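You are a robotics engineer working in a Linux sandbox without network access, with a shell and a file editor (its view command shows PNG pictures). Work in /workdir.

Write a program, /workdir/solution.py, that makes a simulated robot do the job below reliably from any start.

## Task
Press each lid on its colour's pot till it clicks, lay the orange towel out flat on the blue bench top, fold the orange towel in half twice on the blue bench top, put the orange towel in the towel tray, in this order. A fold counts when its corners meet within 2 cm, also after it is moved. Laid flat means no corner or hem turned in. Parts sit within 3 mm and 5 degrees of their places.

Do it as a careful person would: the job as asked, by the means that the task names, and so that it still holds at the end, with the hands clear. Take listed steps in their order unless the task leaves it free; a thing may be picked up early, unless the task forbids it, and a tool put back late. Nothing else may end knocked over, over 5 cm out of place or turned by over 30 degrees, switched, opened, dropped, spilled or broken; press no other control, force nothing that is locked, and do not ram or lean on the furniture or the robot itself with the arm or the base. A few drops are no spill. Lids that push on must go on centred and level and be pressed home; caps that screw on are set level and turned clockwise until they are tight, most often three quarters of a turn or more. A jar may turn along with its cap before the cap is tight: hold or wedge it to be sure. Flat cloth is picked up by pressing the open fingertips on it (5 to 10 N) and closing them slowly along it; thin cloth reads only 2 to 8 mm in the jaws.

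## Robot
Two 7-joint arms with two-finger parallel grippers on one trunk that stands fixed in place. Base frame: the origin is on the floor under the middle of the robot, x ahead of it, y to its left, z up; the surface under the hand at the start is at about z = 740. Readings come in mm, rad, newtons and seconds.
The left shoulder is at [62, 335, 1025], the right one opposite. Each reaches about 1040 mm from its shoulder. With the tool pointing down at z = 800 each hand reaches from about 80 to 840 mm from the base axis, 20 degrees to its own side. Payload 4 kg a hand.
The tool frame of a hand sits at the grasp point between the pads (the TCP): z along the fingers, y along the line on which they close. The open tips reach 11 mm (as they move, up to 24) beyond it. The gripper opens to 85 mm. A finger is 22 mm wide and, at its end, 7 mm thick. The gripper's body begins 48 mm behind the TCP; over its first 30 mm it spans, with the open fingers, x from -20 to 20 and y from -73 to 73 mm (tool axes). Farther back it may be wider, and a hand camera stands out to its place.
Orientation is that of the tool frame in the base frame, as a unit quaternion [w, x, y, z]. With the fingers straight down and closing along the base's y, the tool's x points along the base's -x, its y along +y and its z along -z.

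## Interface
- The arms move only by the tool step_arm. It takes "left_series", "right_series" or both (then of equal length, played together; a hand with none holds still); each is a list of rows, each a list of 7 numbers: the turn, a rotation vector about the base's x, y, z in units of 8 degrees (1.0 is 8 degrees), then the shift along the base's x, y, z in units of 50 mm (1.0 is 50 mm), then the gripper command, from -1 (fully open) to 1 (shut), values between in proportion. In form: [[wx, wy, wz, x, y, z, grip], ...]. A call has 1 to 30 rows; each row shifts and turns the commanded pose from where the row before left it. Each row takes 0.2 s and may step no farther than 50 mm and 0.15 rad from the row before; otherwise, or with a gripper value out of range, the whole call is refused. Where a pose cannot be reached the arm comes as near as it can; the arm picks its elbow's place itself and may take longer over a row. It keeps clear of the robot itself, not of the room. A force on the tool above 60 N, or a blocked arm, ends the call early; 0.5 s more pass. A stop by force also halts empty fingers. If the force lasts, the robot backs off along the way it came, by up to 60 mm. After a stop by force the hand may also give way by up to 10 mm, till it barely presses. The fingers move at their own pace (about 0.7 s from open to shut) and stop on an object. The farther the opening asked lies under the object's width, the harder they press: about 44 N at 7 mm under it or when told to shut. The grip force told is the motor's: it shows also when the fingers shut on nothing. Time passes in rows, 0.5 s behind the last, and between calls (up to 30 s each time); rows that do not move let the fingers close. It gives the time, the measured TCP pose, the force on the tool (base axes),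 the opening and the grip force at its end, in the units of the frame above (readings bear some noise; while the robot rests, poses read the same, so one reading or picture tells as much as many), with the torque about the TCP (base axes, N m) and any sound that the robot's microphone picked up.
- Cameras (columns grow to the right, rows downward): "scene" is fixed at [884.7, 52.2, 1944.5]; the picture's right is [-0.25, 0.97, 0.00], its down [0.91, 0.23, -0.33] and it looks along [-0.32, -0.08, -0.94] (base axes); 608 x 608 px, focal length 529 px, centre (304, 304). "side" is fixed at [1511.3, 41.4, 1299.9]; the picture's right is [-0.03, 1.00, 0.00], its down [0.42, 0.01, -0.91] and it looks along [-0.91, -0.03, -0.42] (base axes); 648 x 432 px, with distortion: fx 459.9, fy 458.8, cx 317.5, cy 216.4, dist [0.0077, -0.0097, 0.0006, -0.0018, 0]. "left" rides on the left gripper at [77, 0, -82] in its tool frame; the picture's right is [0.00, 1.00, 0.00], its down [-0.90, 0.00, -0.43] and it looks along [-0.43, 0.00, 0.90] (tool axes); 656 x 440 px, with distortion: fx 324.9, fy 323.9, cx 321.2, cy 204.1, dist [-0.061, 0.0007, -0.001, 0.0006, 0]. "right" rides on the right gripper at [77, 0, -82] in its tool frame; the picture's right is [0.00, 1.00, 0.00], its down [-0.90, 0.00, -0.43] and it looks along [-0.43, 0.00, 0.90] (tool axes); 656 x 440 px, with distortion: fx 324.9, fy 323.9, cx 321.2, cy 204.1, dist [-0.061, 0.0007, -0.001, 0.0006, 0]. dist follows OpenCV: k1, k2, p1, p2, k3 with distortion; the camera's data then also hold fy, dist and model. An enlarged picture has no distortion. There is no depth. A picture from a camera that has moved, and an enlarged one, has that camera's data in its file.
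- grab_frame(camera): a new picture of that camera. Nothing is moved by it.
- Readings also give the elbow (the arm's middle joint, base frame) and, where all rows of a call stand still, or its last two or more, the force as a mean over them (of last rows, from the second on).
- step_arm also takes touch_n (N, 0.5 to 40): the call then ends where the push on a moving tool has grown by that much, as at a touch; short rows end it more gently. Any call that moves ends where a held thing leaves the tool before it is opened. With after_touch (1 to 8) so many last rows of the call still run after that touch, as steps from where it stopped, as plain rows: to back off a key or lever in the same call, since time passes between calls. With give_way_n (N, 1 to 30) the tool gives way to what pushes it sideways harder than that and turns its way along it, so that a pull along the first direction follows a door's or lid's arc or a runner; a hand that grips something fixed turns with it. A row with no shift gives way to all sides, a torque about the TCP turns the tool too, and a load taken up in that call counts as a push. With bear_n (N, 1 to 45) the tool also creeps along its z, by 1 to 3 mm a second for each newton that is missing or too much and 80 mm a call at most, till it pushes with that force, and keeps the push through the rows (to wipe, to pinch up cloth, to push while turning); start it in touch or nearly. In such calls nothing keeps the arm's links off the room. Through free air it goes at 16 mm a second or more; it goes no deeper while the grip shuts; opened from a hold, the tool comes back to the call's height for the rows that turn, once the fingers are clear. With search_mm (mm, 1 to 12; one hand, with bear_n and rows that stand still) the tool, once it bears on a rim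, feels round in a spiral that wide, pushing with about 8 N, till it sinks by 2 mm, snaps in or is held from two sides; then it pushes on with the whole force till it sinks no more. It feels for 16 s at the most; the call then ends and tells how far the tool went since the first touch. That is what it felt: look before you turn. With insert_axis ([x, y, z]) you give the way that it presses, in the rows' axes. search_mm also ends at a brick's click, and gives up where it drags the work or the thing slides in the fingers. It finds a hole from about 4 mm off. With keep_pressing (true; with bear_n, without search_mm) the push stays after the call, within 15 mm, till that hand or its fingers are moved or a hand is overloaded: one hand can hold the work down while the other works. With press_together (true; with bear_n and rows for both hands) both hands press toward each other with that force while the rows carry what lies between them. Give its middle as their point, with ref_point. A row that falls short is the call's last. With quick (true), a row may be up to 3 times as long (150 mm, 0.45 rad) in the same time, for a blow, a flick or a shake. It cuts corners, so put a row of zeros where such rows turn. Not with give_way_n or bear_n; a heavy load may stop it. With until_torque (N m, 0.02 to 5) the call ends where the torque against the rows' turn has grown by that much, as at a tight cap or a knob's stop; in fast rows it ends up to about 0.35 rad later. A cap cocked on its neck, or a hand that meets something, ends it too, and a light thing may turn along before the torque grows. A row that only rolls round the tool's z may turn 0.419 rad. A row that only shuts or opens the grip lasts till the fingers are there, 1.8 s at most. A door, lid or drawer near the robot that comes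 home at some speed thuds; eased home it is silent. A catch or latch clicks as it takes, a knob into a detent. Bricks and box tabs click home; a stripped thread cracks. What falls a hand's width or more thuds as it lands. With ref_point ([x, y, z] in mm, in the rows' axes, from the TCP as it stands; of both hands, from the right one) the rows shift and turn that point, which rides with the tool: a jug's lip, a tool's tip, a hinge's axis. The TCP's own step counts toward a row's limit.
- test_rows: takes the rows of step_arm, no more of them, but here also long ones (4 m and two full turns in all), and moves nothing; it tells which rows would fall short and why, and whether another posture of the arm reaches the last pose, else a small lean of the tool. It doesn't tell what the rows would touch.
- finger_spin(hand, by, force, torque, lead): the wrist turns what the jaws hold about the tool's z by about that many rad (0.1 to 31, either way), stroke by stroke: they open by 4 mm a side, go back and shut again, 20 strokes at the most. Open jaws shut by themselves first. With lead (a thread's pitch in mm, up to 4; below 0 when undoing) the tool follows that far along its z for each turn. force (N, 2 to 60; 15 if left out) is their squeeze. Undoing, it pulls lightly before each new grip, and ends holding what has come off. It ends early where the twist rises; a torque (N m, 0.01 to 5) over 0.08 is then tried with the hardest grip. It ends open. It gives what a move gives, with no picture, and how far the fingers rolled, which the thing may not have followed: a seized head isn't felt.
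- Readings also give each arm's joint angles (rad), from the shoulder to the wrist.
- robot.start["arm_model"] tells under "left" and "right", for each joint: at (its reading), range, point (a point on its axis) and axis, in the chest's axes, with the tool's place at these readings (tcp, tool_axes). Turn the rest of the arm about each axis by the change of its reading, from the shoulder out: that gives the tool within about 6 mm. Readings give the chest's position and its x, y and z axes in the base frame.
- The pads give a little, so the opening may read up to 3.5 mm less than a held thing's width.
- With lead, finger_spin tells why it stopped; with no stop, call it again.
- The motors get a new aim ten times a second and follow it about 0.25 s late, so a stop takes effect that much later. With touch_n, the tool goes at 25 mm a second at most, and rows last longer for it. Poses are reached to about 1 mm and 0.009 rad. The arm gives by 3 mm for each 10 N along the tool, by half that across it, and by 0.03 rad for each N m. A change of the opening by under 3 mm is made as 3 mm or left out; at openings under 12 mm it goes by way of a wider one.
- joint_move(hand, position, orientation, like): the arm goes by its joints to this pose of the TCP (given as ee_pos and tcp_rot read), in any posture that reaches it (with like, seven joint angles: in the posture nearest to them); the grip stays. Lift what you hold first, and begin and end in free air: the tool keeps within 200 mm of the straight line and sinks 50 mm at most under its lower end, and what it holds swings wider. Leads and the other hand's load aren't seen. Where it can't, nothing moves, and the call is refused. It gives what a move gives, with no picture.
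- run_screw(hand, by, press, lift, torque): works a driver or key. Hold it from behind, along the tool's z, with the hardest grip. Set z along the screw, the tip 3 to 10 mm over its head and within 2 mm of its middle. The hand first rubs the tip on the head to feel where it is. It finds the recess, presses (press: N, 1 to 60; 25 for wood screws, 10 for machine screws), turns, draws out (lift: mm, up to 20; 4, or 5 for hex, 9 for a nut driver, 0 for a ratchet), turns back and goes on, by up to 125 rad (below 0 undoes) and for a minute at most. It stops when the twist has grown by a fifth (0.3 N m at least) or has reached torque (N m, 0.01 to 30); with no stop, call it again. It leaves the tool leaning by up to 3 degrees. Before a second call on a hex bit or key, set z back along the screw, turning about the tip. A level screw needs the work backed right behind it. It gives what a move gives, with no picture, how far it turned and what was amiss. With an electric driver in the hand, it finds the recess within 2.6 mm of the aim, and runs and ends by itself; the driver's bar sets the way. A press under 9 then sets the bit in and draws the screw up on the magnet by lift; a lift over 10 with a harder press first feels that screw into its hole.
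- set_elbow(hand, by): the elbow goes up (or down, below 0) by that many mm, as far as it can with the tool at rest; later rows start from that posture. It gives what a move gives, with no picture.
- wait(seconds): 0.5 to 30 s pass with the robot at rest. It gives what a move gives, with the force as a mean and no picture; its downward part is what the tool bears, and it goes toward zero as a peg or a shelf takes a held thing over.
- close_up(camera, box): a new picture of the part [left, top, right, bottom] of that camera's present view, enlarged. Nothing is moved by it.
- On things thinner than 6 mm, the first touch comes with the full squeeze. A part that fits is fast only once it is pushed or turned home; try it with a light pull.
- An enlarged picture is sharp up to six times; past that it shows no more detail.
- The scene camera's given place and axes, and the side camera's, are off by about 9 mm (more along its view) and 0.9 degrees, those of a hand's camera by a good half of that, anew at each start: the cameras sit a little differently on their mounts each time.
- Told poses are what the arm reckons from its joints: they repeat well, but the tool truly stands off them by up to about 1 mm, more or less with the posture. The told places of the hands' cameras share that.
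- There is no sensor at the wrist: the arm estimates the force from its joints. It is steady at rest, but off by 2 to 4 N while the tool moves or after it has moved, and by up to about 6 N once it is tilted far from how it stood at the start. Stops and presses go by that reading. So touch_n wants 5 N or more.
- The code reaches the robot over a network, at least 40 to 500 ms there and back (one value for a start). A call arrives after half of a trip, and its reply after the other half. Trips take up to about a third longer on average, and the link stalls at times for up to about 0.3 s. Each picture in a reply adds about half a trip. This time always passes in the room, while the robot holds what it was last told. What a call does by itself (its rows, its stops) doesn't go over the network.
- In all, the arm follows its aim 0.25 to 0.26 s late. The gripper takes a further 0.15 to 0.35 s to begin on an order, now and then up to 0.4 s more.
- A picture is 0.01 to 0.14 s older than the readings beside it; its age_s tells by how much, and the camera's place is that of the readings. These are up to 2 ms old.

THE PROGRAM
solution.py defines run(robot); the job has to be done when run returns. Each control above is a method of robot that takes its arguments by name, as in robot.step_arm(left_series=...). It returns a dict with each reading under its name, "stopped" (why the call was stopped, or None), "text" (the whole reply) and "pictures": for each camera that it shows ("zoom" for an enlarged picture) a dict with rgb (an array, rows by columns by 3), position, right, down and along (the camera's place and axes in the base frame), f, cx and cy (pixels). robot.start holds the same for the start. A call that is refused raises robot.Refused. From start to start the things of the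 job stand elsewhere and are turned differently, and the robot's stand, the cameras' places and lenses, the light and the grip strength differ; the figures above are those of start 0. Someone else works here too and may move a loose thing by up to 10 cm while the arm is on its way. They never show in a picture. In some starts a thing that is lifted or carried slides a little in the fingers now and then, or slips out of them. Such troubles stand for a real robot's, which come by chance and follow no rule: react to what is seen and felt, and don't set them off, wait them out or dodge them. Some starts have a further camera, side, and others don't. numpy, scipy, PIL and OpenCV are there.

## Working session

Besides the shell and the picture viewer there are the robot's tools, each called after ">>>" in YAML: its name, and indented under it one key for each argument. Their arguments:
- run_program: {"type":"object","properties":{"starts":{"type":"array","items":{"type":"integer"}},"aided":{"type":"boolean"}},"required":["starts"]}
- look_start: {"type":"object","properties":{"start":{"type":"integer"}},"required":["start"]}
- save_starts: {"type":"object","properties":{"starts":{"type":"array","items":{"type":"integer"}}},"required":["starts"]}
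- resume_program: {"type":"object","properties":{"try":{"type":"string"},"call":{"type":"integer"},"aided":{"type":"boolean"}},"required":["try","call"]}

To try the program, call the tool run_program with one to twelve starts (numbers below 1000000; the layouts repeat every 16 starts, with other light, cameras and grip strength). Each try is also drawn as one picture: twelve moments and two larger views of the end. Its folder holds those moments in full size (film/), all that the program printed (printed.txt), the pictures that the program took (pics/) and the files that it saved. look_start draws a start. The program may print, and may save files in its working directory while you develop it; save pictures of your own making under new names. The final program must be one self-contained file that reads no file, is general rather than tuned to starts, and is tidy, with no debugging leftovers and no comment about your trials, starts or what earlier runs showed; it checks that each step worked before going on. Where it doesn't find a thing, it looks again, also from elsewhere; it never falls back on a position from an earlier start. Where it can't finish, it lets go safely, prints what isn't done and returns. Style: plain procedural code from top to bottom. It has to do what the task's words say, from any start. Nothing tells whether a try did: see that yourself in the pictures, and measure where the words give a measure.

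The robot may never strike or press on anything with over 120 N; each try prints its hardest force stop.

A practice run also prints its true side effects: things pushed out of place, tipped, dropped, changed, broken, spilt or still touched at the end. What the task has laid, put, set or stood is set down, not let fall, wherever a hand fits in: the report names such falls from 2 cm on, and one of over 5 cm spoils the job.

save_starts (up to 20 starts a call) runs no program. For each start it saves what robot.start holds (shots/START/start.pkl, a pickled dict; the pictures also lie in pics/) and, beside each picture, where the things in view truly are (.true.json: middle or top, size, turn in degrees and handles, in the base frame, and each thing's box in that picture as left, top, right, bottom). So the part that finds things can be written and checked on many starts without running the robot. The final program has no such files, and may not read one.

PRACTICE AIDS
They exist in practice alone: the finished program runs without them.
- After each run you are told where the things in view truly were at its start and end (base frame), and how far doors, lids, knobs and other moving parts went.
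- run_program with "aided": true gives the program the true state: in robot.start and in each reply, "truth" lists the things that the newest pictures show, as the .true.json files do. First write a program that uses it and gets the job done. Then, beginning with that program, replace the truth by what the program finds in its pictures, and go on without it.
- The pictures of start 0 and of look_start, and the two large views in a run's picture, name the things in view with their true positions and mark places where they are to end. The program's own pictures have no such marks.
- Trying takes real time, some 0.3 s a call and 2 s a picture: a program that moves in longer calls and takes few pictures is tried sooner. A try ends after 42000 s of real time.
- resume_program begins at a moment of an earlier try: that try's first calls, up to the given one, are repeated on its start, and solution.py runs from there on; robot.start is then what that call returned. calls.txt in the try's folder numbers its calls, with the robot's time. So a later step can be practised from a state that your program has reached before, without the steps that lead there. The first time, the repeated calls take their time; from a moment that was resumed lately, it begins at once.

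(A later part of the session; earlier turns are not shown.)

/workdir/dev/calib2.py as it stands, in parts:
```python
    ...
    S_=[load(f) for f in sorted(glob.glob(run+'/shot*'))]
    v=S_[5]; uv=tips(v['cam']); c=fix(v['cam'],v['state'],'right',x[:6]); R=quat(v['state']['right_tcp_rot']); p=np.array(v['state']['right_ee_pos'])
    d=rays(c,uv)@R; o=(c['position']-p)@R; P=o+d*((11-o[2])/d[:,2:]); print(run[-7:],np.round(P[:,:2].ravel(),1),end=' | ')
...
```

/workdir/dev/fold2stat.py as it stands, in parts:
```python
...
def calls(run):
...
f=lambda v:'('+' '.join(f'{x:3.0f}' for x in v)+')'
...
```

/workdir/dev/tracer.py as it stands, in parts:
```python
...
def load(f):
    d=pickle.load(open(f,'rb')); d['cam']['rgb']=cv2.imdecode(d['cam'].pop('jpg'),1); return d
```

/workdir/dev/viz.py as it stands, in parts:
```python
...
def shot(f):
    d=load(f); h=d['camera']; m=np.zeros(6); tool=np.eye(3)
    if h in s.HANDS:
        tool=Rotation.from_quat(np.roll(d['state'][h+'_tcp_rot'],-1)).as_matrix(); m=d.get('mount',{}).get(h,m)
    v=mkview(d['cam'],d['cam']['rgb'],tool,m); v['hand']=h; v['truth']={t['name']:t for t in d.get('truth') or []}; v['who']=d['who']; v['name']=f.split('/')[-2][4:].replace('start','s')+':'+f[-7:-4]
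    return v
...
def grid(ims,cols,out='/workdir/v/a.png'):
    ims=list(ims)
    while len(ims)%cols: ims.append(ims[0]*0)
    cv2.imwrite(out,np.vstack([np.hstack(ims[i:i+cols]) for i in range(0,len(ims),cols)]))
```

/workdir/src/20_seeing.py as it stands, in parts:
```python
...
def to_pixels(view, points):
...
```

```bash
cd /workdir && cat dev/curlstat.py | head -40; cat dev/stack.py; cat > dev/tstat.py <<'E'
"""history of pinches at the corner that becomes T, and its height at flat, fold 1 and in the grip"""
import sys,glob,re,numpy as np
sys.path.insert(0,'/workdir/dev')
from fold2stat import calls,f
for run in sorted(sum((glob.glob('/workdir/runs/'+g) for g in sys.argv[1:]),[])):
    C=calls(run); hist={k:[] for k in range(4)}; line=None
    for i,c in enumerate(C):
        for n in c['notes']:
            if n.startswith('pinched') and c['tw'] is not None:
                h=n.split()[1][0]; p,w=c['P'][h]; o=c['tw']; tip=p-[0,0,24]; d=np.linalg.norm(o-tip,axis=1); k=d.argmin()
                if d[k]<75 and line is None: hist[k].append(f"{h}@{d[k]:.0f}/w{w}/z{o[k][2]-tip[2]:.0f}")
            if n=='STAGE flat':
                o=c['tw']; top=np.argsort(o[:,0])[:2]; T=top[np.argmin(o[top,1])]; t=top[np.argmax(o[top,1])]
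                line=f"{run[-12:]} flat z T {o[T][2]:.0f} t {o[t][2]:.0f}"; tail=f"  T:{hist[T]} t:{hist[t]}"
            if n=='STAGE fold1' and line: line+=f" | fold1 {c['tw'][T][2]:.0f}"
            if n.startswith('REPORT eased') and line and 'grip' not in line: p,w=c['P']['r']; line+=f" | grip w {w} T {f(c['tw'][T]-p)}"
            if (n.startswith('LOST') or n=='STAGE fold2') and line: print(line+tail); line=None
E
python3 dev/tstat.py '09[5-9]*' '108*' '112*' | cut -c1-260
```

```text
import sys,glob,re,numpy as np
sys.path.insert(0,'/workdir/dev')
from fold2stat import calls,f
for g in sys.argv[1:]:
 for run in sorted(glob.glob('/workdir/runs/'+g)):
    C=calls(run); line=''
    for i,c in enumerate(C):
        for n in c['notes']:
            o=c['tw']
            if o is None: continue
            near=np.argsort(o[:,0])[:2]; far=np.argsort(o[:,0])[2:]
            z=lambda:'N%2d,%2d F%2d,%2d'%(*o[near[np.argsort(o[near,1])],2],*o[far[np.argsort(o[far,1])],2])
            if n.startswith('shape'): sh=re.findall(r'\[([^\]]*)\]',n)
            if n.startswith('ACTION smooth'): line+=f' pre[{z()}] gaps {sh[-1]}'
            elif n.startswith('ACTION'): line=''
            if n.startswith('strokes'): line+=' '+n[8:].replace("'",'').replace('left','l').replace('right','r')
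            if n=='STAGE flat': print(run[-12:],c['n'],line,'FLAT',z(),'gaps',sh[-1],'size',sh[1]); line=''
"""stack.py RUN:n ...: plan of the folded towel with true corners"""
import sys; sys.path.insert(0,'/workdir/dev')
from viz import *
ims=[]
for item in sys.argv[2:]:
    run,ns=item.split(':'); run=sorted(glob.glob('/workdir/runs/*'+run))[-1]
    for n in ns.split(','):
        v=shot(f'{run}/shot_{int(n):03d}.pkl'); t=v['truth']['orange towel']; o=np.array(t['own_corners'])
        plan=s.plan_of(v,o[:,2].min()+2); im=np.ascontiguousarray((plan['rgb'][...,::-1]*255).astype(np.uint8))
        c=np.array(t['centre'][:2]); size=400; k=size/290; P=lambda p:(p[1]-s.PLAN_ORIGIN[1],p[0]-s.PLAN_ORIGIN[0]); cc=P(c)
        im=cv2.warpAffine(im,np.array([[k,0,size/2-k*cc[0]],[0,k,size/2-k*cc[1]]]),(size,size),flags=cv2.INTER_CUBIC)
        Q=lambda p:(int(size/2+k*(p[1]-c[1])),int(size/2+k*(p[0]-c[0])))
        for p in o: cv2.circle(im,Q(p),2,(255,0,255),-1)
        cv2.putText(im,v['name']+' %d'%max(np.linalg.norm(a-b) for a in o for b in o),(4,size-8),0,.5,(0,255,255),2); ims.append(im)
grid(ims,int(sys.argv[1]))
097_start131 flat z T 1 t 3 | fold1 1  T:['r@26/w2.3/z-9'] t:['l@50/w2.0/z-11', 'l@23/w2.3/z-10']
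097_start131 flat z T 1 t 3  T:['r@26/w2.3/z-9', 'r@24/w2.3/z-8'] t:['l@50/w2.0/z-11', 'l@23/w2.3/z-10', 'l@23/w2.3/z-9']
097_start131 flat z T 1 t 1 | fold1 1  T:['r@24/w2.0/z-8', 'r@23/w0.0/z-9', 'r@16/w2.7/z4'] t:['l@22/w2.3/z6', 'l@17/w2.0/z-10', 'l@28/w2.3/z-11']
097_start133 flat z T 2 t 1 | fold1 3 | grip w 4.6 T (-14   0 -21)  T:['r@28/w2.3/z-9'] t:['l@25/w2.3/z-8']
097_start134 flat z T 1 t 11 | fold1 4 | grip w 3.2 T (-13   0 -16)  T:['l@44/w3.2/z5', 'r@17/w2.4/z-12', 'r@25/w2.4/z-6'] t:['l@4/w2.4/z-3']
097_start135 flat z T 3 t 1 | fold1 6 | grip w 4.0 T (-13   1 -16)  T:['r@24/w2.5/z-8'] t:['l@24/w2.5/z-8']
097_start136 flat z T 2 t 1 | fold1 4 | grip w 4.9 T (-13   1 -20)  T:['r@28/w2.4/z-8'] t:['l@26/w2.4/z-9']
097_start136 flat z T 1 t 1 | fold1 2 | grip w 3.2 T ( -4  -2   7)  T:['l@52/w1.9/z-10', 'l@59/w0.8/z-11', 'r@26/w2.4/z-9'] t:['r@30/w0.0/z-12', 'l@3/w3.2/z-0']
097_start137 flat z T 1 t 1 | fold1 2 | grip w 3.2 T (-10   1 -19)  T:['r@39/w2.0/z-8'] t:['l@25/w2.4/z-8']
097_start138 flat z T 1 t 1 | fold1 2 | grip w 6.0 T ( -9  -0 -20)  T:['r@26/w2.3/z-9', 'r@27/w2.3/z-12'] t:['l@22/w2.3/z-7', 'l@24/w2.3/z-10']
097_start138 flat z T 1 t 1 | fold1 1  T:['r@28/w2.3/z-9'] t:['l@51/w2.1/z-10', 'l@23/w2.3/z-9']
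097_start139 flat z T 21 t 3 | fold1 22 | grip w 3.2 T ( -6  -0   5)  T:['r@52/w2.4/z-9', 'l@50/w3.6/z5', 'r@12/w3.6/z-9', 'r@31/w2.4/z-0'] t:['l@21/w2.4/z-7']
097_start140 flat z T 1 t 1 | fold1 2 | grip w 8.4 T ( -9  -3 -13)  T:['r@29/w2.3/z-6'] t:['l@21/w2.3/z-5']
097_start140 flat z T 1 t 3 | fold1 2 | grip w 4.9 T (-12   1 -18)  T:['l@42/w3.2/z-2', 'r@22/w2.3/z-8'] t:['l@65/w6.4/z-10', 'l@23/w2.3/z-7']
097_start141 flat z T 1 t 1 | fold1 1  T:['r@56/w2.1/z-8', 'r@35/w2.1/z-6'] t:['l@40/w2.3/z-7']
097_start141 flat z T 1 t 1 | fold1 1 | grip w 3.7 T (-11   1 -16)  T:['r@56/w2.1/z-8', 'r@35/w2.1/z-6', 'r@20/w2.3/z-9'] t:['l@40/w2.3/z-7', 'l@10/w2.3/z-8', 'l@68/w2.3/z-8']
097_start142 flat z T 1 t 5 | fold1 1  T:['r@20/w2.4/z-8'] t:['l@25/w2.4/z-2']
097_start142 flat z T 2 t 4 | fold1 3 | grip w 4.9 T (-12   1 -19)  T:['l@53/w2.1/z-6', 'r@27/w2.4/z-9'] t:['l@23/w2.4/z-5']
097_start143 flat z T 3 t 1  T:['r@24/w2.3/z-9'] t:['l@24/w2.3/z-6']
097_start143 flat z T 3 t 1 | fold1 4 | grip w 11.5 T ( -7  -4  -6)  T:['r@24/w2.3/z-9', 'r@27/w2.3/z-11'] t:['l@24/w2.3/z-6', 'l@20/w2.3/z-9']
097_start143 flat z T 1 t 5 | fold1 1  T:['l@24/w2.3/z-6', 'l@20/w2.3/z-9', 'r@23/w2.3/z-8'] t:['r@24/w2.3/z-9', 'r@27/w2.3/z-11', 'l@64/w2.0/z-6', 'l@23/w2.3/z-7']
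108_start144 flat z T 1 t 4 | fold1 4 | grip w 7.1 T (-12  -0 -15)  T:['r@28/w2.5/z-10'] t:['l@28/w2.5/z-7']
108_start145 flat z T 1 t 1 | fold1 2 | grip w 5.3 T (-12   1 -19)  T:['r@26/w2.5/z-9'] t:['l@25/w2.5/z-9']
108_start146 flat z T 19 t 2 | fold1 21 | grip w 2.9 T (-10   0   6)  T:['r@29/w2.0/z-6'] t:['l@17/w2.0/z-6']
108_start149 flat z T 2 t 1 | fold1 3 | grip w 4.0 T (-13   2 -20)  T:['r@30/w2.4/z-10'] t:['l@24/w2.4/z-8']
108_start150 flat z T 1 t 4 | fold1 5 | grip w 6.4 T ( -9  -2  -9)  T:['r@30/w6.0/z-3', 'r@34/w4.0/z11', 'r@41/w2.0/z-8'] t:['l@20/w2.3/z-7']
108_start151 flat z T 1 t 1 | fold1 2 | grip w 3.6 T (  2   0  -7)  T:['r@18/w2.0/z-10'] t:['l@43/w2.0/z-9', 'l@54/w2.0/z-7']
108_start152 flat z T 2 t 1 | fold1 8 | grip w 7.2 T ( -9  -3  -8)  T:['r@47/w0.0/z-17', 'r@48/w0.0/z-18', 'r@70/w0.0/z-52', 'r@67/w0.0/z-46', 'r@25/w2.5/z-10'] t:['l@5/w4.3/z-3', 'l@26/w2.5/z-8']
108_start153 flat z T 1 t 1 | fold1 2 | grip w 4.3 T (-10   1 -19)  T:['r@22/w2.4/z-9'] t:['l@25/w2.4/z-9']
108_start154 flat z T 1 t 1 | fold1 2 | grip w 4.8 T (-11   0 -19)  T:['r@17/w2.4/z-10'] t:['l@20/w2.4/z-8']
108_start155 flat z T 1 t 1 | fold1 1 | grip w 3.2 T (-12   1 -22)  T:['r@23/w2.4/z-10'] t:['l@32/w4.4/z-9', 'l@26/w2.4/z-11']
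112_start138 flat z T 1 t 1 | fold1 2 | grip w 4.7 T (-10   0 -20)  T:['r@26/w2.9/z-10'] t:['l@21/w2.3/z-7']
112_start139 flat z T 1 t 1 | fold1 1 | grip w 5.2 T (-13   0 -21)  T:['r@51/w2.4/z-10', 'r@30/w2.4/z-9'] t:['l@34/w0.0/z3', 'l@37/w1.2/z3', 'l@30/w10.8/z-9']
112_start140 flat z T 1 t 2 | fold1 2 | grip w 4.9 T (-11   1 -16)  T:['r@30/w2.3/z-6'] t:['l@24/w2.3/z-8']
112_start141 flat z T 1 t 1 | fold1 4 | grip w 4.8 T (-13   0 -20)  T:['r@25/w2.3/z-8'] t:['l@19/w2.3/z-6']
112_start143 flat z T 2 t 1 | fold1 5 | grip w 5.9 T (-10   1 -21)  T:['r@25/w2.3/z-8'] t:['l@25/w2.3/z-6']
112_start144 flat z T 1 t 1 | fold1 3 | grip w 4.3 T (-11   0 -16)  T:['r@29/w2.5/z-9'] t:['l@25/w2.5/z-8']
112_start146 flat z T 6 t 2 | fold1 9 | grip w 2.3 T ( -6   0  -6)  T:['r@30/w2.3/z3'] t:['l@22/w2.3/z-10']
112_start150 flat z T 5 t 1 | fold1 8  T:['r@22/w3.2/z-12', 'r@24/w2.3/z-9'] t:['l@25/w2.3/z-9']
112_start151 flat z T 9 t 1 | fold1 10 | grip w 5.3 T (  3  -1  -6)  T:['r@44/w1.7/z-8'] t:['l@23/w2.3/z-6']
112_start152 flat z T 1 t 1 | fold1 2 | grip w 3.2 T (-11   1 -20)  T:['r@26/w2.5/z-10'] t:['l@25/w2.5/z-8']
112_start153 flat z T 1 t 1 | fold1 1 | grip w 4.1 T (-10   1 -19)  T:['r@26/w2.4/z-10'] t:['l@63/w1.9/z-11', 'l@23/w2.4/z-10']
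112_start155 flat z T 1 t 1 | fold1 2 | grip w 10.8 T (-11  -5  -4)  T:['r@50/w2.4/z-11', 'r@21/w2.4/z-10'] t:['l@51/w2.0/z-6', 'l@27/w2.4/z-11']
```

```bash
cd /workdir && cat dev/jaws.py dev/shots.py | head -60; python3 dev/stack.py 4 112_start144:295 112_start138:299 112_start140:320 112_start139:338 112_start152:289 112_start141:326 112_start143:314 112_start155:362; ls v | tail -3
```

```text
"""jaws.py cols RUN:n ... : the jaws' part of hand pictures"""
import sys; sys.path.insert(0,'/workdir/dev')
from viz import *
import glob
cols=int(sys.argv[1]); ims=[]
for item in sys.argv[2:]:
    run,ns=item.split(':'); run=sorted(glob.glob('/workdir/runs/*'+run))[-1]
    for n in ns.split(','):
        d=load(f'{run}/shot_{int(n):03d}.pkl'); im=np.ascontiguousarray(d['cam']['rgb'][...,::-1]); cx=int(d['cam']['cx'])
        im=cv2.resize(im[170:410,cx-120:cx+120],(480,480),interpolation=cv2.INTER_CUBIC); cv2.putText(im,run.split('start')[-1]+':'+n+' w '+str(d['state'][d['camera']+'_gripper_width']),(4,16),0,.6,(0,255,255),2); ims.append(im)
grid(ims,cols)
"""shots.py cols width RUN:n[,n...] ..."""
import sys; sys.path.insert(0,'/workdir/dev')
from viz import *
import glob
cols=int(sys.argv[1]); W=int(sys.argv[2]); ims=[]
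for item in sys.argv[3:]:
    run,ns=item.split(':'); run=sorted(glob.glob('/workdir/runs/*'+run))[-1]
    for n in ns.split(','):
        im=np.ascontiguousarray(load(f'{run}/shot_{int(n):03d}.pkl')['cam']['rgb'][...,::-1])
        im=cv2.resize(im,(W,int(W*.67)),interpolation=cv2.INTER_AREA); cv2.putText(im,run.split('start')[-1]+':'+n,(4,16),0,.5,(0,255,255),2); ims.append(im)
grid(ims,cols)
all.png
b.png
p_111.png
```

```bash
cd /workdir && cat dev/viz.py; ls -lt v | head -3
```

```text
import sys,glob,json,os; sys.path.insert(0,'/workdir'); sys.path.insert(0,'/workdir/dev')
import numpy as np, cv2, importlib, pickle
import solution as s
from tracer import load
s.state.setdefault("near",200)
from scipy.spatial.transform import Rotation
def mkview(p,rgb,tool=np.eye(3),m=np.zeros(6)):
    sm=cv2.GaussianBlur(rgb,(0,0),.8).astype(np.float32)/255
    return dict(rgb=sm,hsv=cv2.cvtColor(sm,cv2.COLOR_RGB2HSV),tool=tool,place=np.array(p['position'])+tool@m[:3],axes=Rotation.from_rotvec(tool@m[3:]).as_matrix()@np.column_stack([p['right'],p['down'],p['along']]),
      lens=np.array([[p['f'],0,p['cx']],[0,p.get('fy',p['f']),p['cy']],[0,0,1]],float),distortion=np.array(p.get('dist',np.zeros(5)),float))
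def shot(f):
    d=load(f); h=d['camera']; m=np.zeros(6); tool=np.eye(3)
    if h in s.HANDS:
        tool=Rotation.from_quat(np.roll(d['state'][h+'_tcp_rot'],-1)).as_matrix(); m=d.get('mount',{}).get(h,m)
    v=mkview(d['cam'],d['cam']['rgb'],tool,m); v['hand']=h; v['truth']={t['name']:t for t in d.get('truth') or []}; v['who']=d['who']; v['name']=f.split('/')[-2][4:].replace('start','s')+':'+f[-7:-4]
    return v
def draw(v,size=600,plan=None,centre=None,span=None):
    plan=plan or s.plan_of(v); im=np.ascontiguousarray((plan['rgb'][...,::-1]*255).astype(np.uint8))
    P=lambda p:(int(round(p[1]-s.PLAN_ORIGIN[1])),int(round(p[0]-s.PLAN_ORIGIN[0])))
    for p in plan['outline']: im[P(p)[::-1]]=(255,0,0)
    for c in s.corners_of(plan):
        col=(0,255,0) if c['flaw']<1 else (0,0,255)
        cv2.line(im,P(c['tip']),P(c['tip']+45*c['hem']),col,2); cv2.line(im,P(c['tip']),P(c['tip']+45*c['side']),col,1)
        cv2.putText(im,f"{c['flaw']:.1f}/{np.argmax(c['flaws'])}",P(c['tip']-c['inward']*22+[0,-22]),0,.5,(0,0,0),2)
    t=v.get('truth',{}).get('orange towel')
    if t:
        for i,c in enumerate(t['own_corners']): cv2.circle(im,P(c),4,(255,0,255),-1 if c[2]<752 else 1)
    if centre is None:
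        a=v['axes'][:,2]; centre=(v['place']+a*(742-v['place'][2])/a[2])[:2]
    span=span or min(700,(v['place'][2]-740)*1.6)
    k=size/span; c=P(centre); im=cv2.warpAffine(im,np.array([[k,0,size/2-k*c[0]],[0,k,size/2-k*c[1]]]),(size,size))
    cv2.putText(im,v.get('name',''),(4,16),0,.5,(0,255,255),2)
    return im
def grid(ims,cols,out='/workdir/v/a.png'):
    ims=list(ims)
    while len(ims)%cols: ims.append(ims[0]*0)
    cv2.imwrite(out,np.vstack([np.hstack(ims[i:i+cols]) for i in range(0,len(ims),cols)]))
total 7504
-rw-r--r-- 1 agent agent 1095641 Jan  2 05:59 a.png
-rw-r--r-- 1 agent agent 1372544 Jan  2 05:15 p_111.png
```

View /workdir/v/a.png

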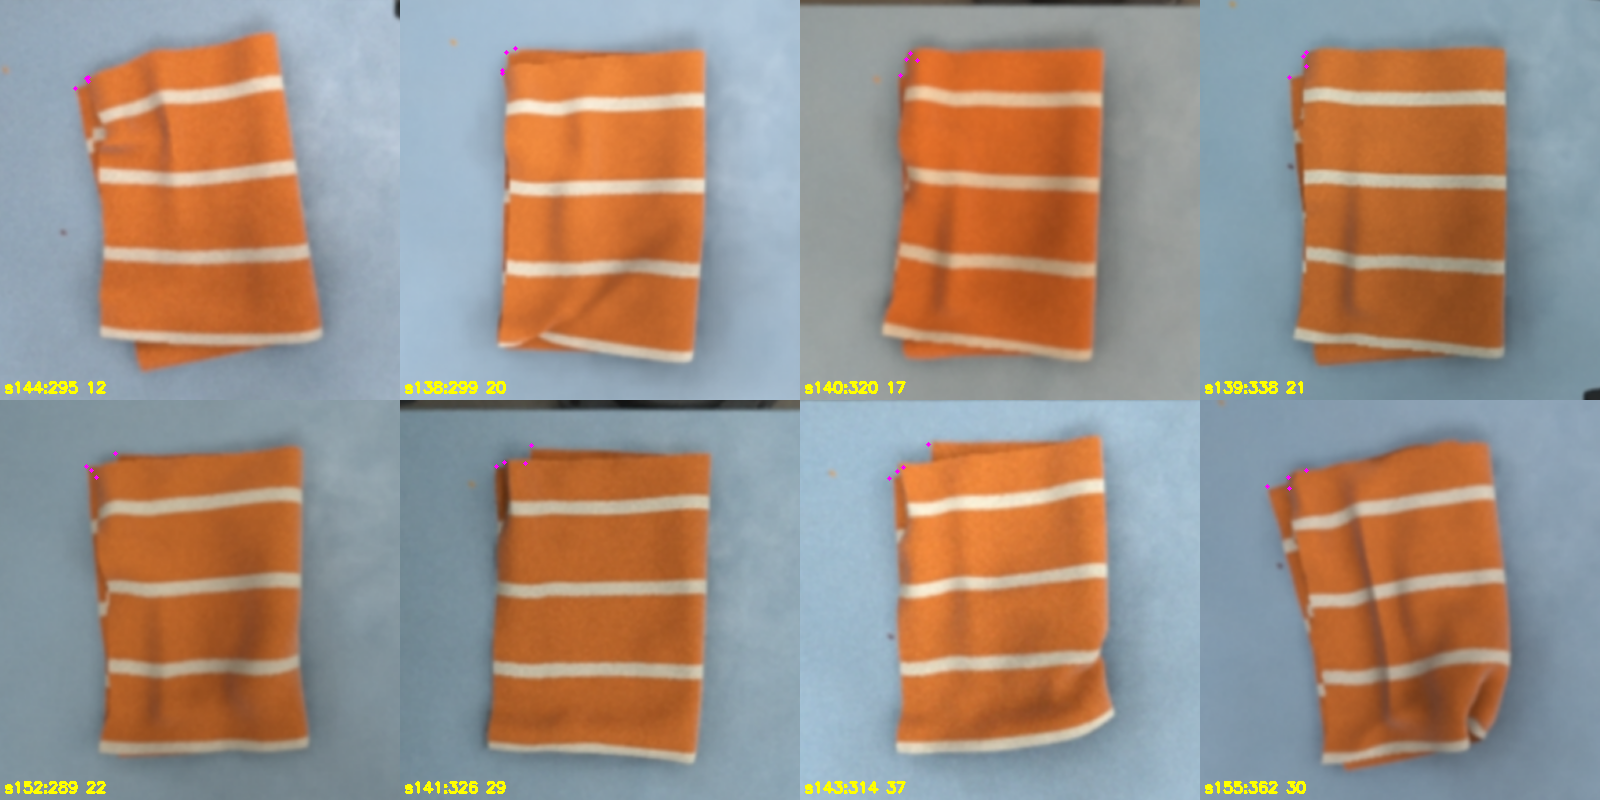

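```bash
cd /workdir && for r in 108_start151 112_start155 108_start150 108_start152 112_start146 112_start144; do echo $r; grep -n "take_edges" runs/$r/trace.txt | grep "camer=right" | cut -c1-80 | head -3; done; sed -n '/^303 /,/^321 /p' runs/112_start155/trace.txt | cut -c1-200 | tail -50
```

```text
108_start151
746:305 grab view_from<snap<take_edges<fold_again camer=right
783:315 grab view_from<snap<holds_all_layers<take_edges camer=right
112_start155
804:310 grab view_from<snap<take_edges<fold_again camer=right
853:323 grab view_from<snap<holds_all_layers<take_edges camer=right
879:332 grab view_from<snap<take_edges<fold_again camer=right
108_start150
856:336 grab view_from<snap<take_edges<fold_again camer=right
893:346 grab view_from<snap<holds_all_layers<take_edges camer=right
108_start152
850:328 grab view_from<snap<take_edges<fold_again camer=right
890:339 grab view_from<snap<holds_all_layers<take_edges camer=right
112_start146
649:271 grab view_from<snap<take_edges<fold_again camer=right
689:282 grab view_from<snap<holds_all_layers<take_edges camer=right
112_start144
650:262 grab view_from<snap<take_edges<fold_again camer=right
691:273 grab view_from<snap<holds_all_layers<take_edges camer=right
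1052:396 grab view_from<snap<take_edges<fold_again camer=right
     r [374.2, -153.2, 802.5] F=[-0.6, -0.7, 1.2] w=56.4 g=0.1 q=[0.5, 0.5, 0.1, 2.1, -0.1, 0.5, -0.4]
309 step snap<take_edges right=1 t=585.7 real=1234
     r [374.4, -153.6, 802.9] F=[-0.4, -0.7, 1.0] w=56.4 g=0.1 q=[0.5, 0.5, 0.1, 2.1, -0.1, 0.5, -0.4]
310 grab view_from<snap<take_edges<fold_again camer=right
311 step snap<take_edges left_=1 t=586.9 real=1235
     l [567.0, -140.8, 806.1] F=[0.6, -1.7, 1.3] w=38.0 g=0.0 q=[0.6, 1.2, -0.4, 0.5, 0.3, 1.4, 0.6]
312 grab view_from<snap<take_edges<fold_again camer=left
## undisturbed 1.0
## undisturbed 1.0
## edge was [ 374.7 -165.2]
## edge is [ 374.7 -167.2]
313 step touch_down<take_edges left_=2 right=2 t=588.3 real=1236
     l [567.8, -139.5, 778.3] F=[0.1, -0.4, 1.1] w=38.0 g=0.0 q=[0.6, 1.3, -0.4, 0.6, 0.3, 1.4, 0.6]
     r [374.7, -155.0, 775.7] F=[0.1, 1.9, 0.8] w=56.4 g=0.0 q=[0.5, 0.6, 0.0, 2.2, -0.1, 0.4, -0.4]
314 step touch_down<take_edges left_=4 right=4 touch=6 t=590.1 real=1241
     l [567.7, -141.0, 764.4] F=[-1.3, -0.6, 2.4] w=38.0 g=0.2 q=[0.6, 1.3, -0.4, 0.6, 0.3, 1.3, 0.6]
     r [375.5, -156.3, 761.3] F=[1.2, 0.0, 1.4] w=56.4 g=0.5 q=[0.5, 0.6, 0.0, 2.2, -0.2, 0.3, -0.3]
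     !! stopped in row 4 (right hand): the force on the tool changed by as much as was asked; the commanded pose now lies on the row's line, as far along as the tool got
     towel [[362, -167, 741], [366, 129, 741], [362, 134, 742], [360, -161, 742]] open=0.51 top=752.0
## REPORT down hems 296 295 sides 6 6 diag 301 290 top 752.0 open 0.51 [[362, -167, 1], [366, 129, 1], [362, 134, 2], [360, -161, 2]]
315 step take_edges<fold_again left_=18 right=18 bear_=10 t=594.8 real=1262
     l [552.1, -142.4, 765.6] F=[2.7, 0.2, 10.8] w=8.4 g=27.5 q=[0.6, 1.3, -0.4, 0.6, 0.3, 1.4, 0.6]
     r [375.4, -129.9, 765.5] F=[1.0, -3.0, 9.8] w=10.8 g=25.6 q=[0.4, 0.6, -0.1, 2.2, -0.2, 0.3, -0.3]
     towel [[364, -132, 741], [372, 128, 741], [369, 133, 742], [364, -134, 762]] open=0.48 top=762.0
## REPORT shut hems 260 268 sides 21 6 diag 265 263 top 762.0 open 0.48 [[364, -132, 1], [372, 128, 1], [369, 133, 2], [364, -134, 22]]
316 step ease_up<take_edges left_=6 right=6 t=596.7 real=1272
     l [549.4, -142.1, 772.2] F=[-1.2, -0.3, 2.6] w=3.2 g=12.6 q=[0.6, 1.3, -0.4, 0.6, 0.3, 1.4, 0.6]
     r [374.4, -129.8, 774.9] F=[0.1, -0.5, 0.7] w=10.8 g=25.4 q=[0.5, 0.6, -0.0, 2.2, -0.2, 0.4, -0.3]
     towel [[363, -132, 751], [375, 130, 741], [372, 135, 742], [364, -134, 772]] open=0.46 top=772.0
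## slack [('right', 10.8, 25.4), ('left', 3.2, 12.6)]
317 step tighten<ease_up left_=10 right=10 t=600.1 real=1294
     l [549.2, -141.6, 769.9] F=[1.0, -2.2, 1.5] w=2.4 g=28.0 q=[0.6, 1.3, -0.4, 0.6, 0.3, 1.4, 0.6]
     r [374.5, -130.1, 774.9] F=[1.5, -0.1, 0.0] w=10.4 g=25.5 q=[0.5, 0.6, -0.0, 2.2, -0.2, 0.4, -0.3]
     towel [[362, -132, 752], [379, 130, 741], [376, 136, 742], [363, -135, 771]] open=0.46 top=772.0
## slack [('right', 10.4, 25.5)]
318 step tighten<ease_up right=10 t=603.0 real=1311
     r [374.9, -129.9, 774.9] F=[0.9, -0.8, 0.3] w=10.4 g=27.6 q=[0.5, 0.6, -0.0, 2.1, -0.2, 0.4, -0.3]
     towel [[362, -132, 751], [379, 130, 741], [376, 136, 742], [363, -134, 771]] open=0.46 top=772.0
## slack [('right', 10.4, 27.6)]
319 step tighten<ease_up right=10 t=605.9 real=1326
     r [374.1, -130.0, 774.2] F=[0.6, -0.4, -0.4] w=10.8 g=25.4 q=[0.5, 0.6, -0.0, 2.2, -0.2, 0.4, -0.3]
     towel [[361, -132, 751], [379, 130, 741], [376, 136, 742], [362, -135, 770]] open=0.46 top=772.0
## pinched right [ 375. -167.] w 10.8 g 25.4 lean 6 twist 180
## pinched left [ 569. -140.] w 2.4 g 27.6 lean 6 twist 82
320 step take_edges<fold_again left_=3 right=3 t=607.1 real=1333
     l [548.9, -141.6, 795.7] F=[1.1, 0.2, 0.5] w=2.4 g=28.1 q=[0.6, 1.2, -0.4, 0.6, 0.3, 1.4, 0.6]
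     r [374.2, -130.1, 796.3] F=[-0.9, 0.9, 1.4] w=10.8 g=25.3 q=[0.5, 0.5, -0.0, 2.1, -0.2, 0.4, -0.3]
     towel [[355, -158, 741], [383, 129, 741], [381, 132, 742], [363, -135, 792]] open=0.47 top=793.0
## REPORT eased hems 288 272 sides 57 4 diag 291 270 top 793.0 open 0.47 [[355, -158, 1], [383, 129, 1], [381, 132, 2], [363, -135, 52]]
321 grab side_view<report<take_edges<fold_again camer=side
```

```bash
cd /workdir && python3 dev/jaws.py 4 108_start151:305,315 112_start155:310,323 108_start150:336,346 108_start152:328,339 112_start146:271,282 112_start144:262,273
```

```text
(no output)
```

View /workdir/v/a.png

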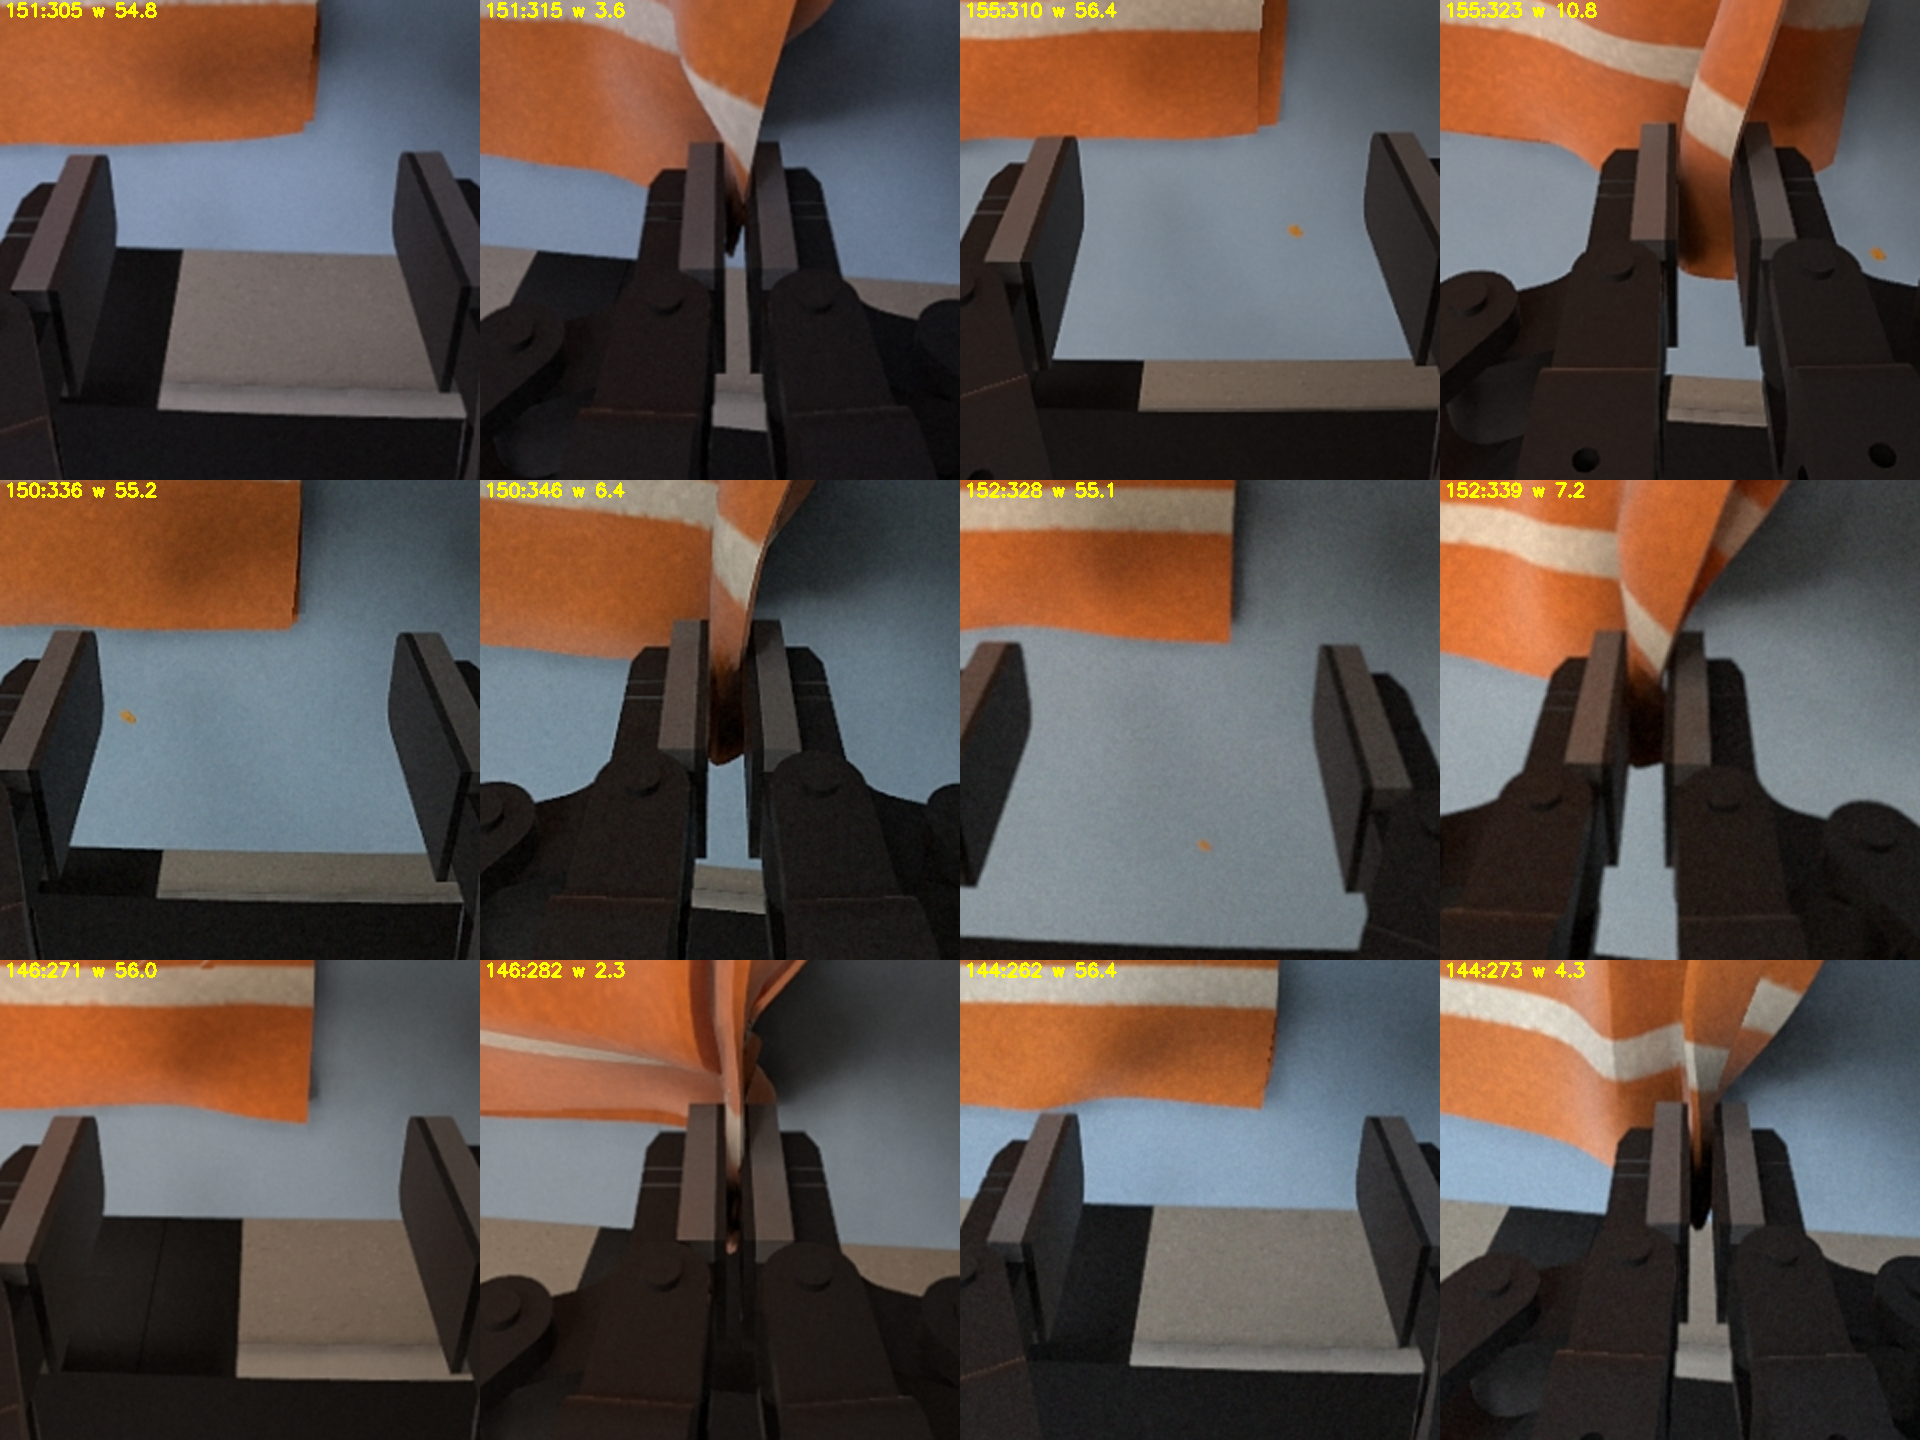

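```bash
cd /workdir && for r in runs/112*; do echo $r $(grep "side_view<report<lay_doubled" $r/trace.txt | cut -d' ' -f1 | head -4); done; cat > dev/sidecrop.py <<'E'
"""sidecrop.py cols RUN:n,n : side pictures cropped round the towel"""
import sys; sys.path.insert(0,'/workdir/dev')
from viz import *
ims=[]
for item in sys.argv[2:]:
    run,ns=item.split(':'); run=sorted(glob.glob('/workdir/runs/*'+run))[-1]
    for n in ns.split(','):
        v=shot(f'{run}/shot_{int(n):03d}.pkl'); d=load(f'{run}/shot_{int(n):03d}.pkl'); im=np.ascontiguousarray(d['cam']['rgb'][...,::-1])
        r=np.array(d['state']['right_ee_pos']); c=s.to_pixels(v,np.array([r[0]+90,r[1]-20,850]))[0].astype(int); h=95
        k=400/(2*h); im=cv2.warpAffine(im,np.array([[k,0,200-k*c[0]],[0,k,200-k*c[1]]]),(400,400),flags=cv2.INTER_CUBIC)
        cv2.putText(im,run.split('start')[-1]+':'+n,(4,16),0,.5,(0,255,255),2); ims.append(im)
grid(ims,int(sys.argv[1]))
E
```

```text
runs/112_start138 281 283 287 291
runs/112_start139 320 322 326 330
runs/112_start140 302 304 308 312
runs/112_start141 308 310 314 318
runs/112_start143 296 298 302 306
runs/112_start144 277 279 283 287
runs/112_start146 286 288 292 296
runs/112_start150
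runs/112_start151 287 289 293 297
runs/112_start152 271 273 277 281
runs/112_start153 321 323 327 331
runs/112_start155 344 346 350 354
```

```bash
cd /workdir && for r in runs/112*; do echo $r $(python3 -c "
import glob,sys,pickle
print([f[-7:-4] for f in sorted(glob.glob('$r/shot_*.pkl')) if (d:=pickle.load(open(f,'rb')))['camera']=='side' and 'lay_doubled' in d['who']][:4])"); done
```

```text
runs/112_start138 ['281', '283', '287', '291']
runs/112_start139 ['320', '322', '326', '330']
runs/112_start140 ['302', '304', '308', '312']
runs/112_start141 ['308', '310', '314', '318']
runs/112_start143 ['296', '298', '302', '306']
runs/112_start144 ['277', '279', '283', '287']
runs/112_start146 ['286', '288', '292', '296']
runs/112_start150 []
runs/112_start151 ['287', '289', '293', '297']
runs/112_start152 ['271', '273', '277', '281']
runs/112_start153 ['321', '323', '327', '331']
runs/112_start155 ['344', '346', '350', '354']
```

```bash
cd /workdir && python3 dev/sidecrop.py 4 112_start144:277,279,283,287 112_start152:271,273,277,281 112_start151:287,289,293,297 112_start146:286,288,292,296
```

```text
(no output)
```

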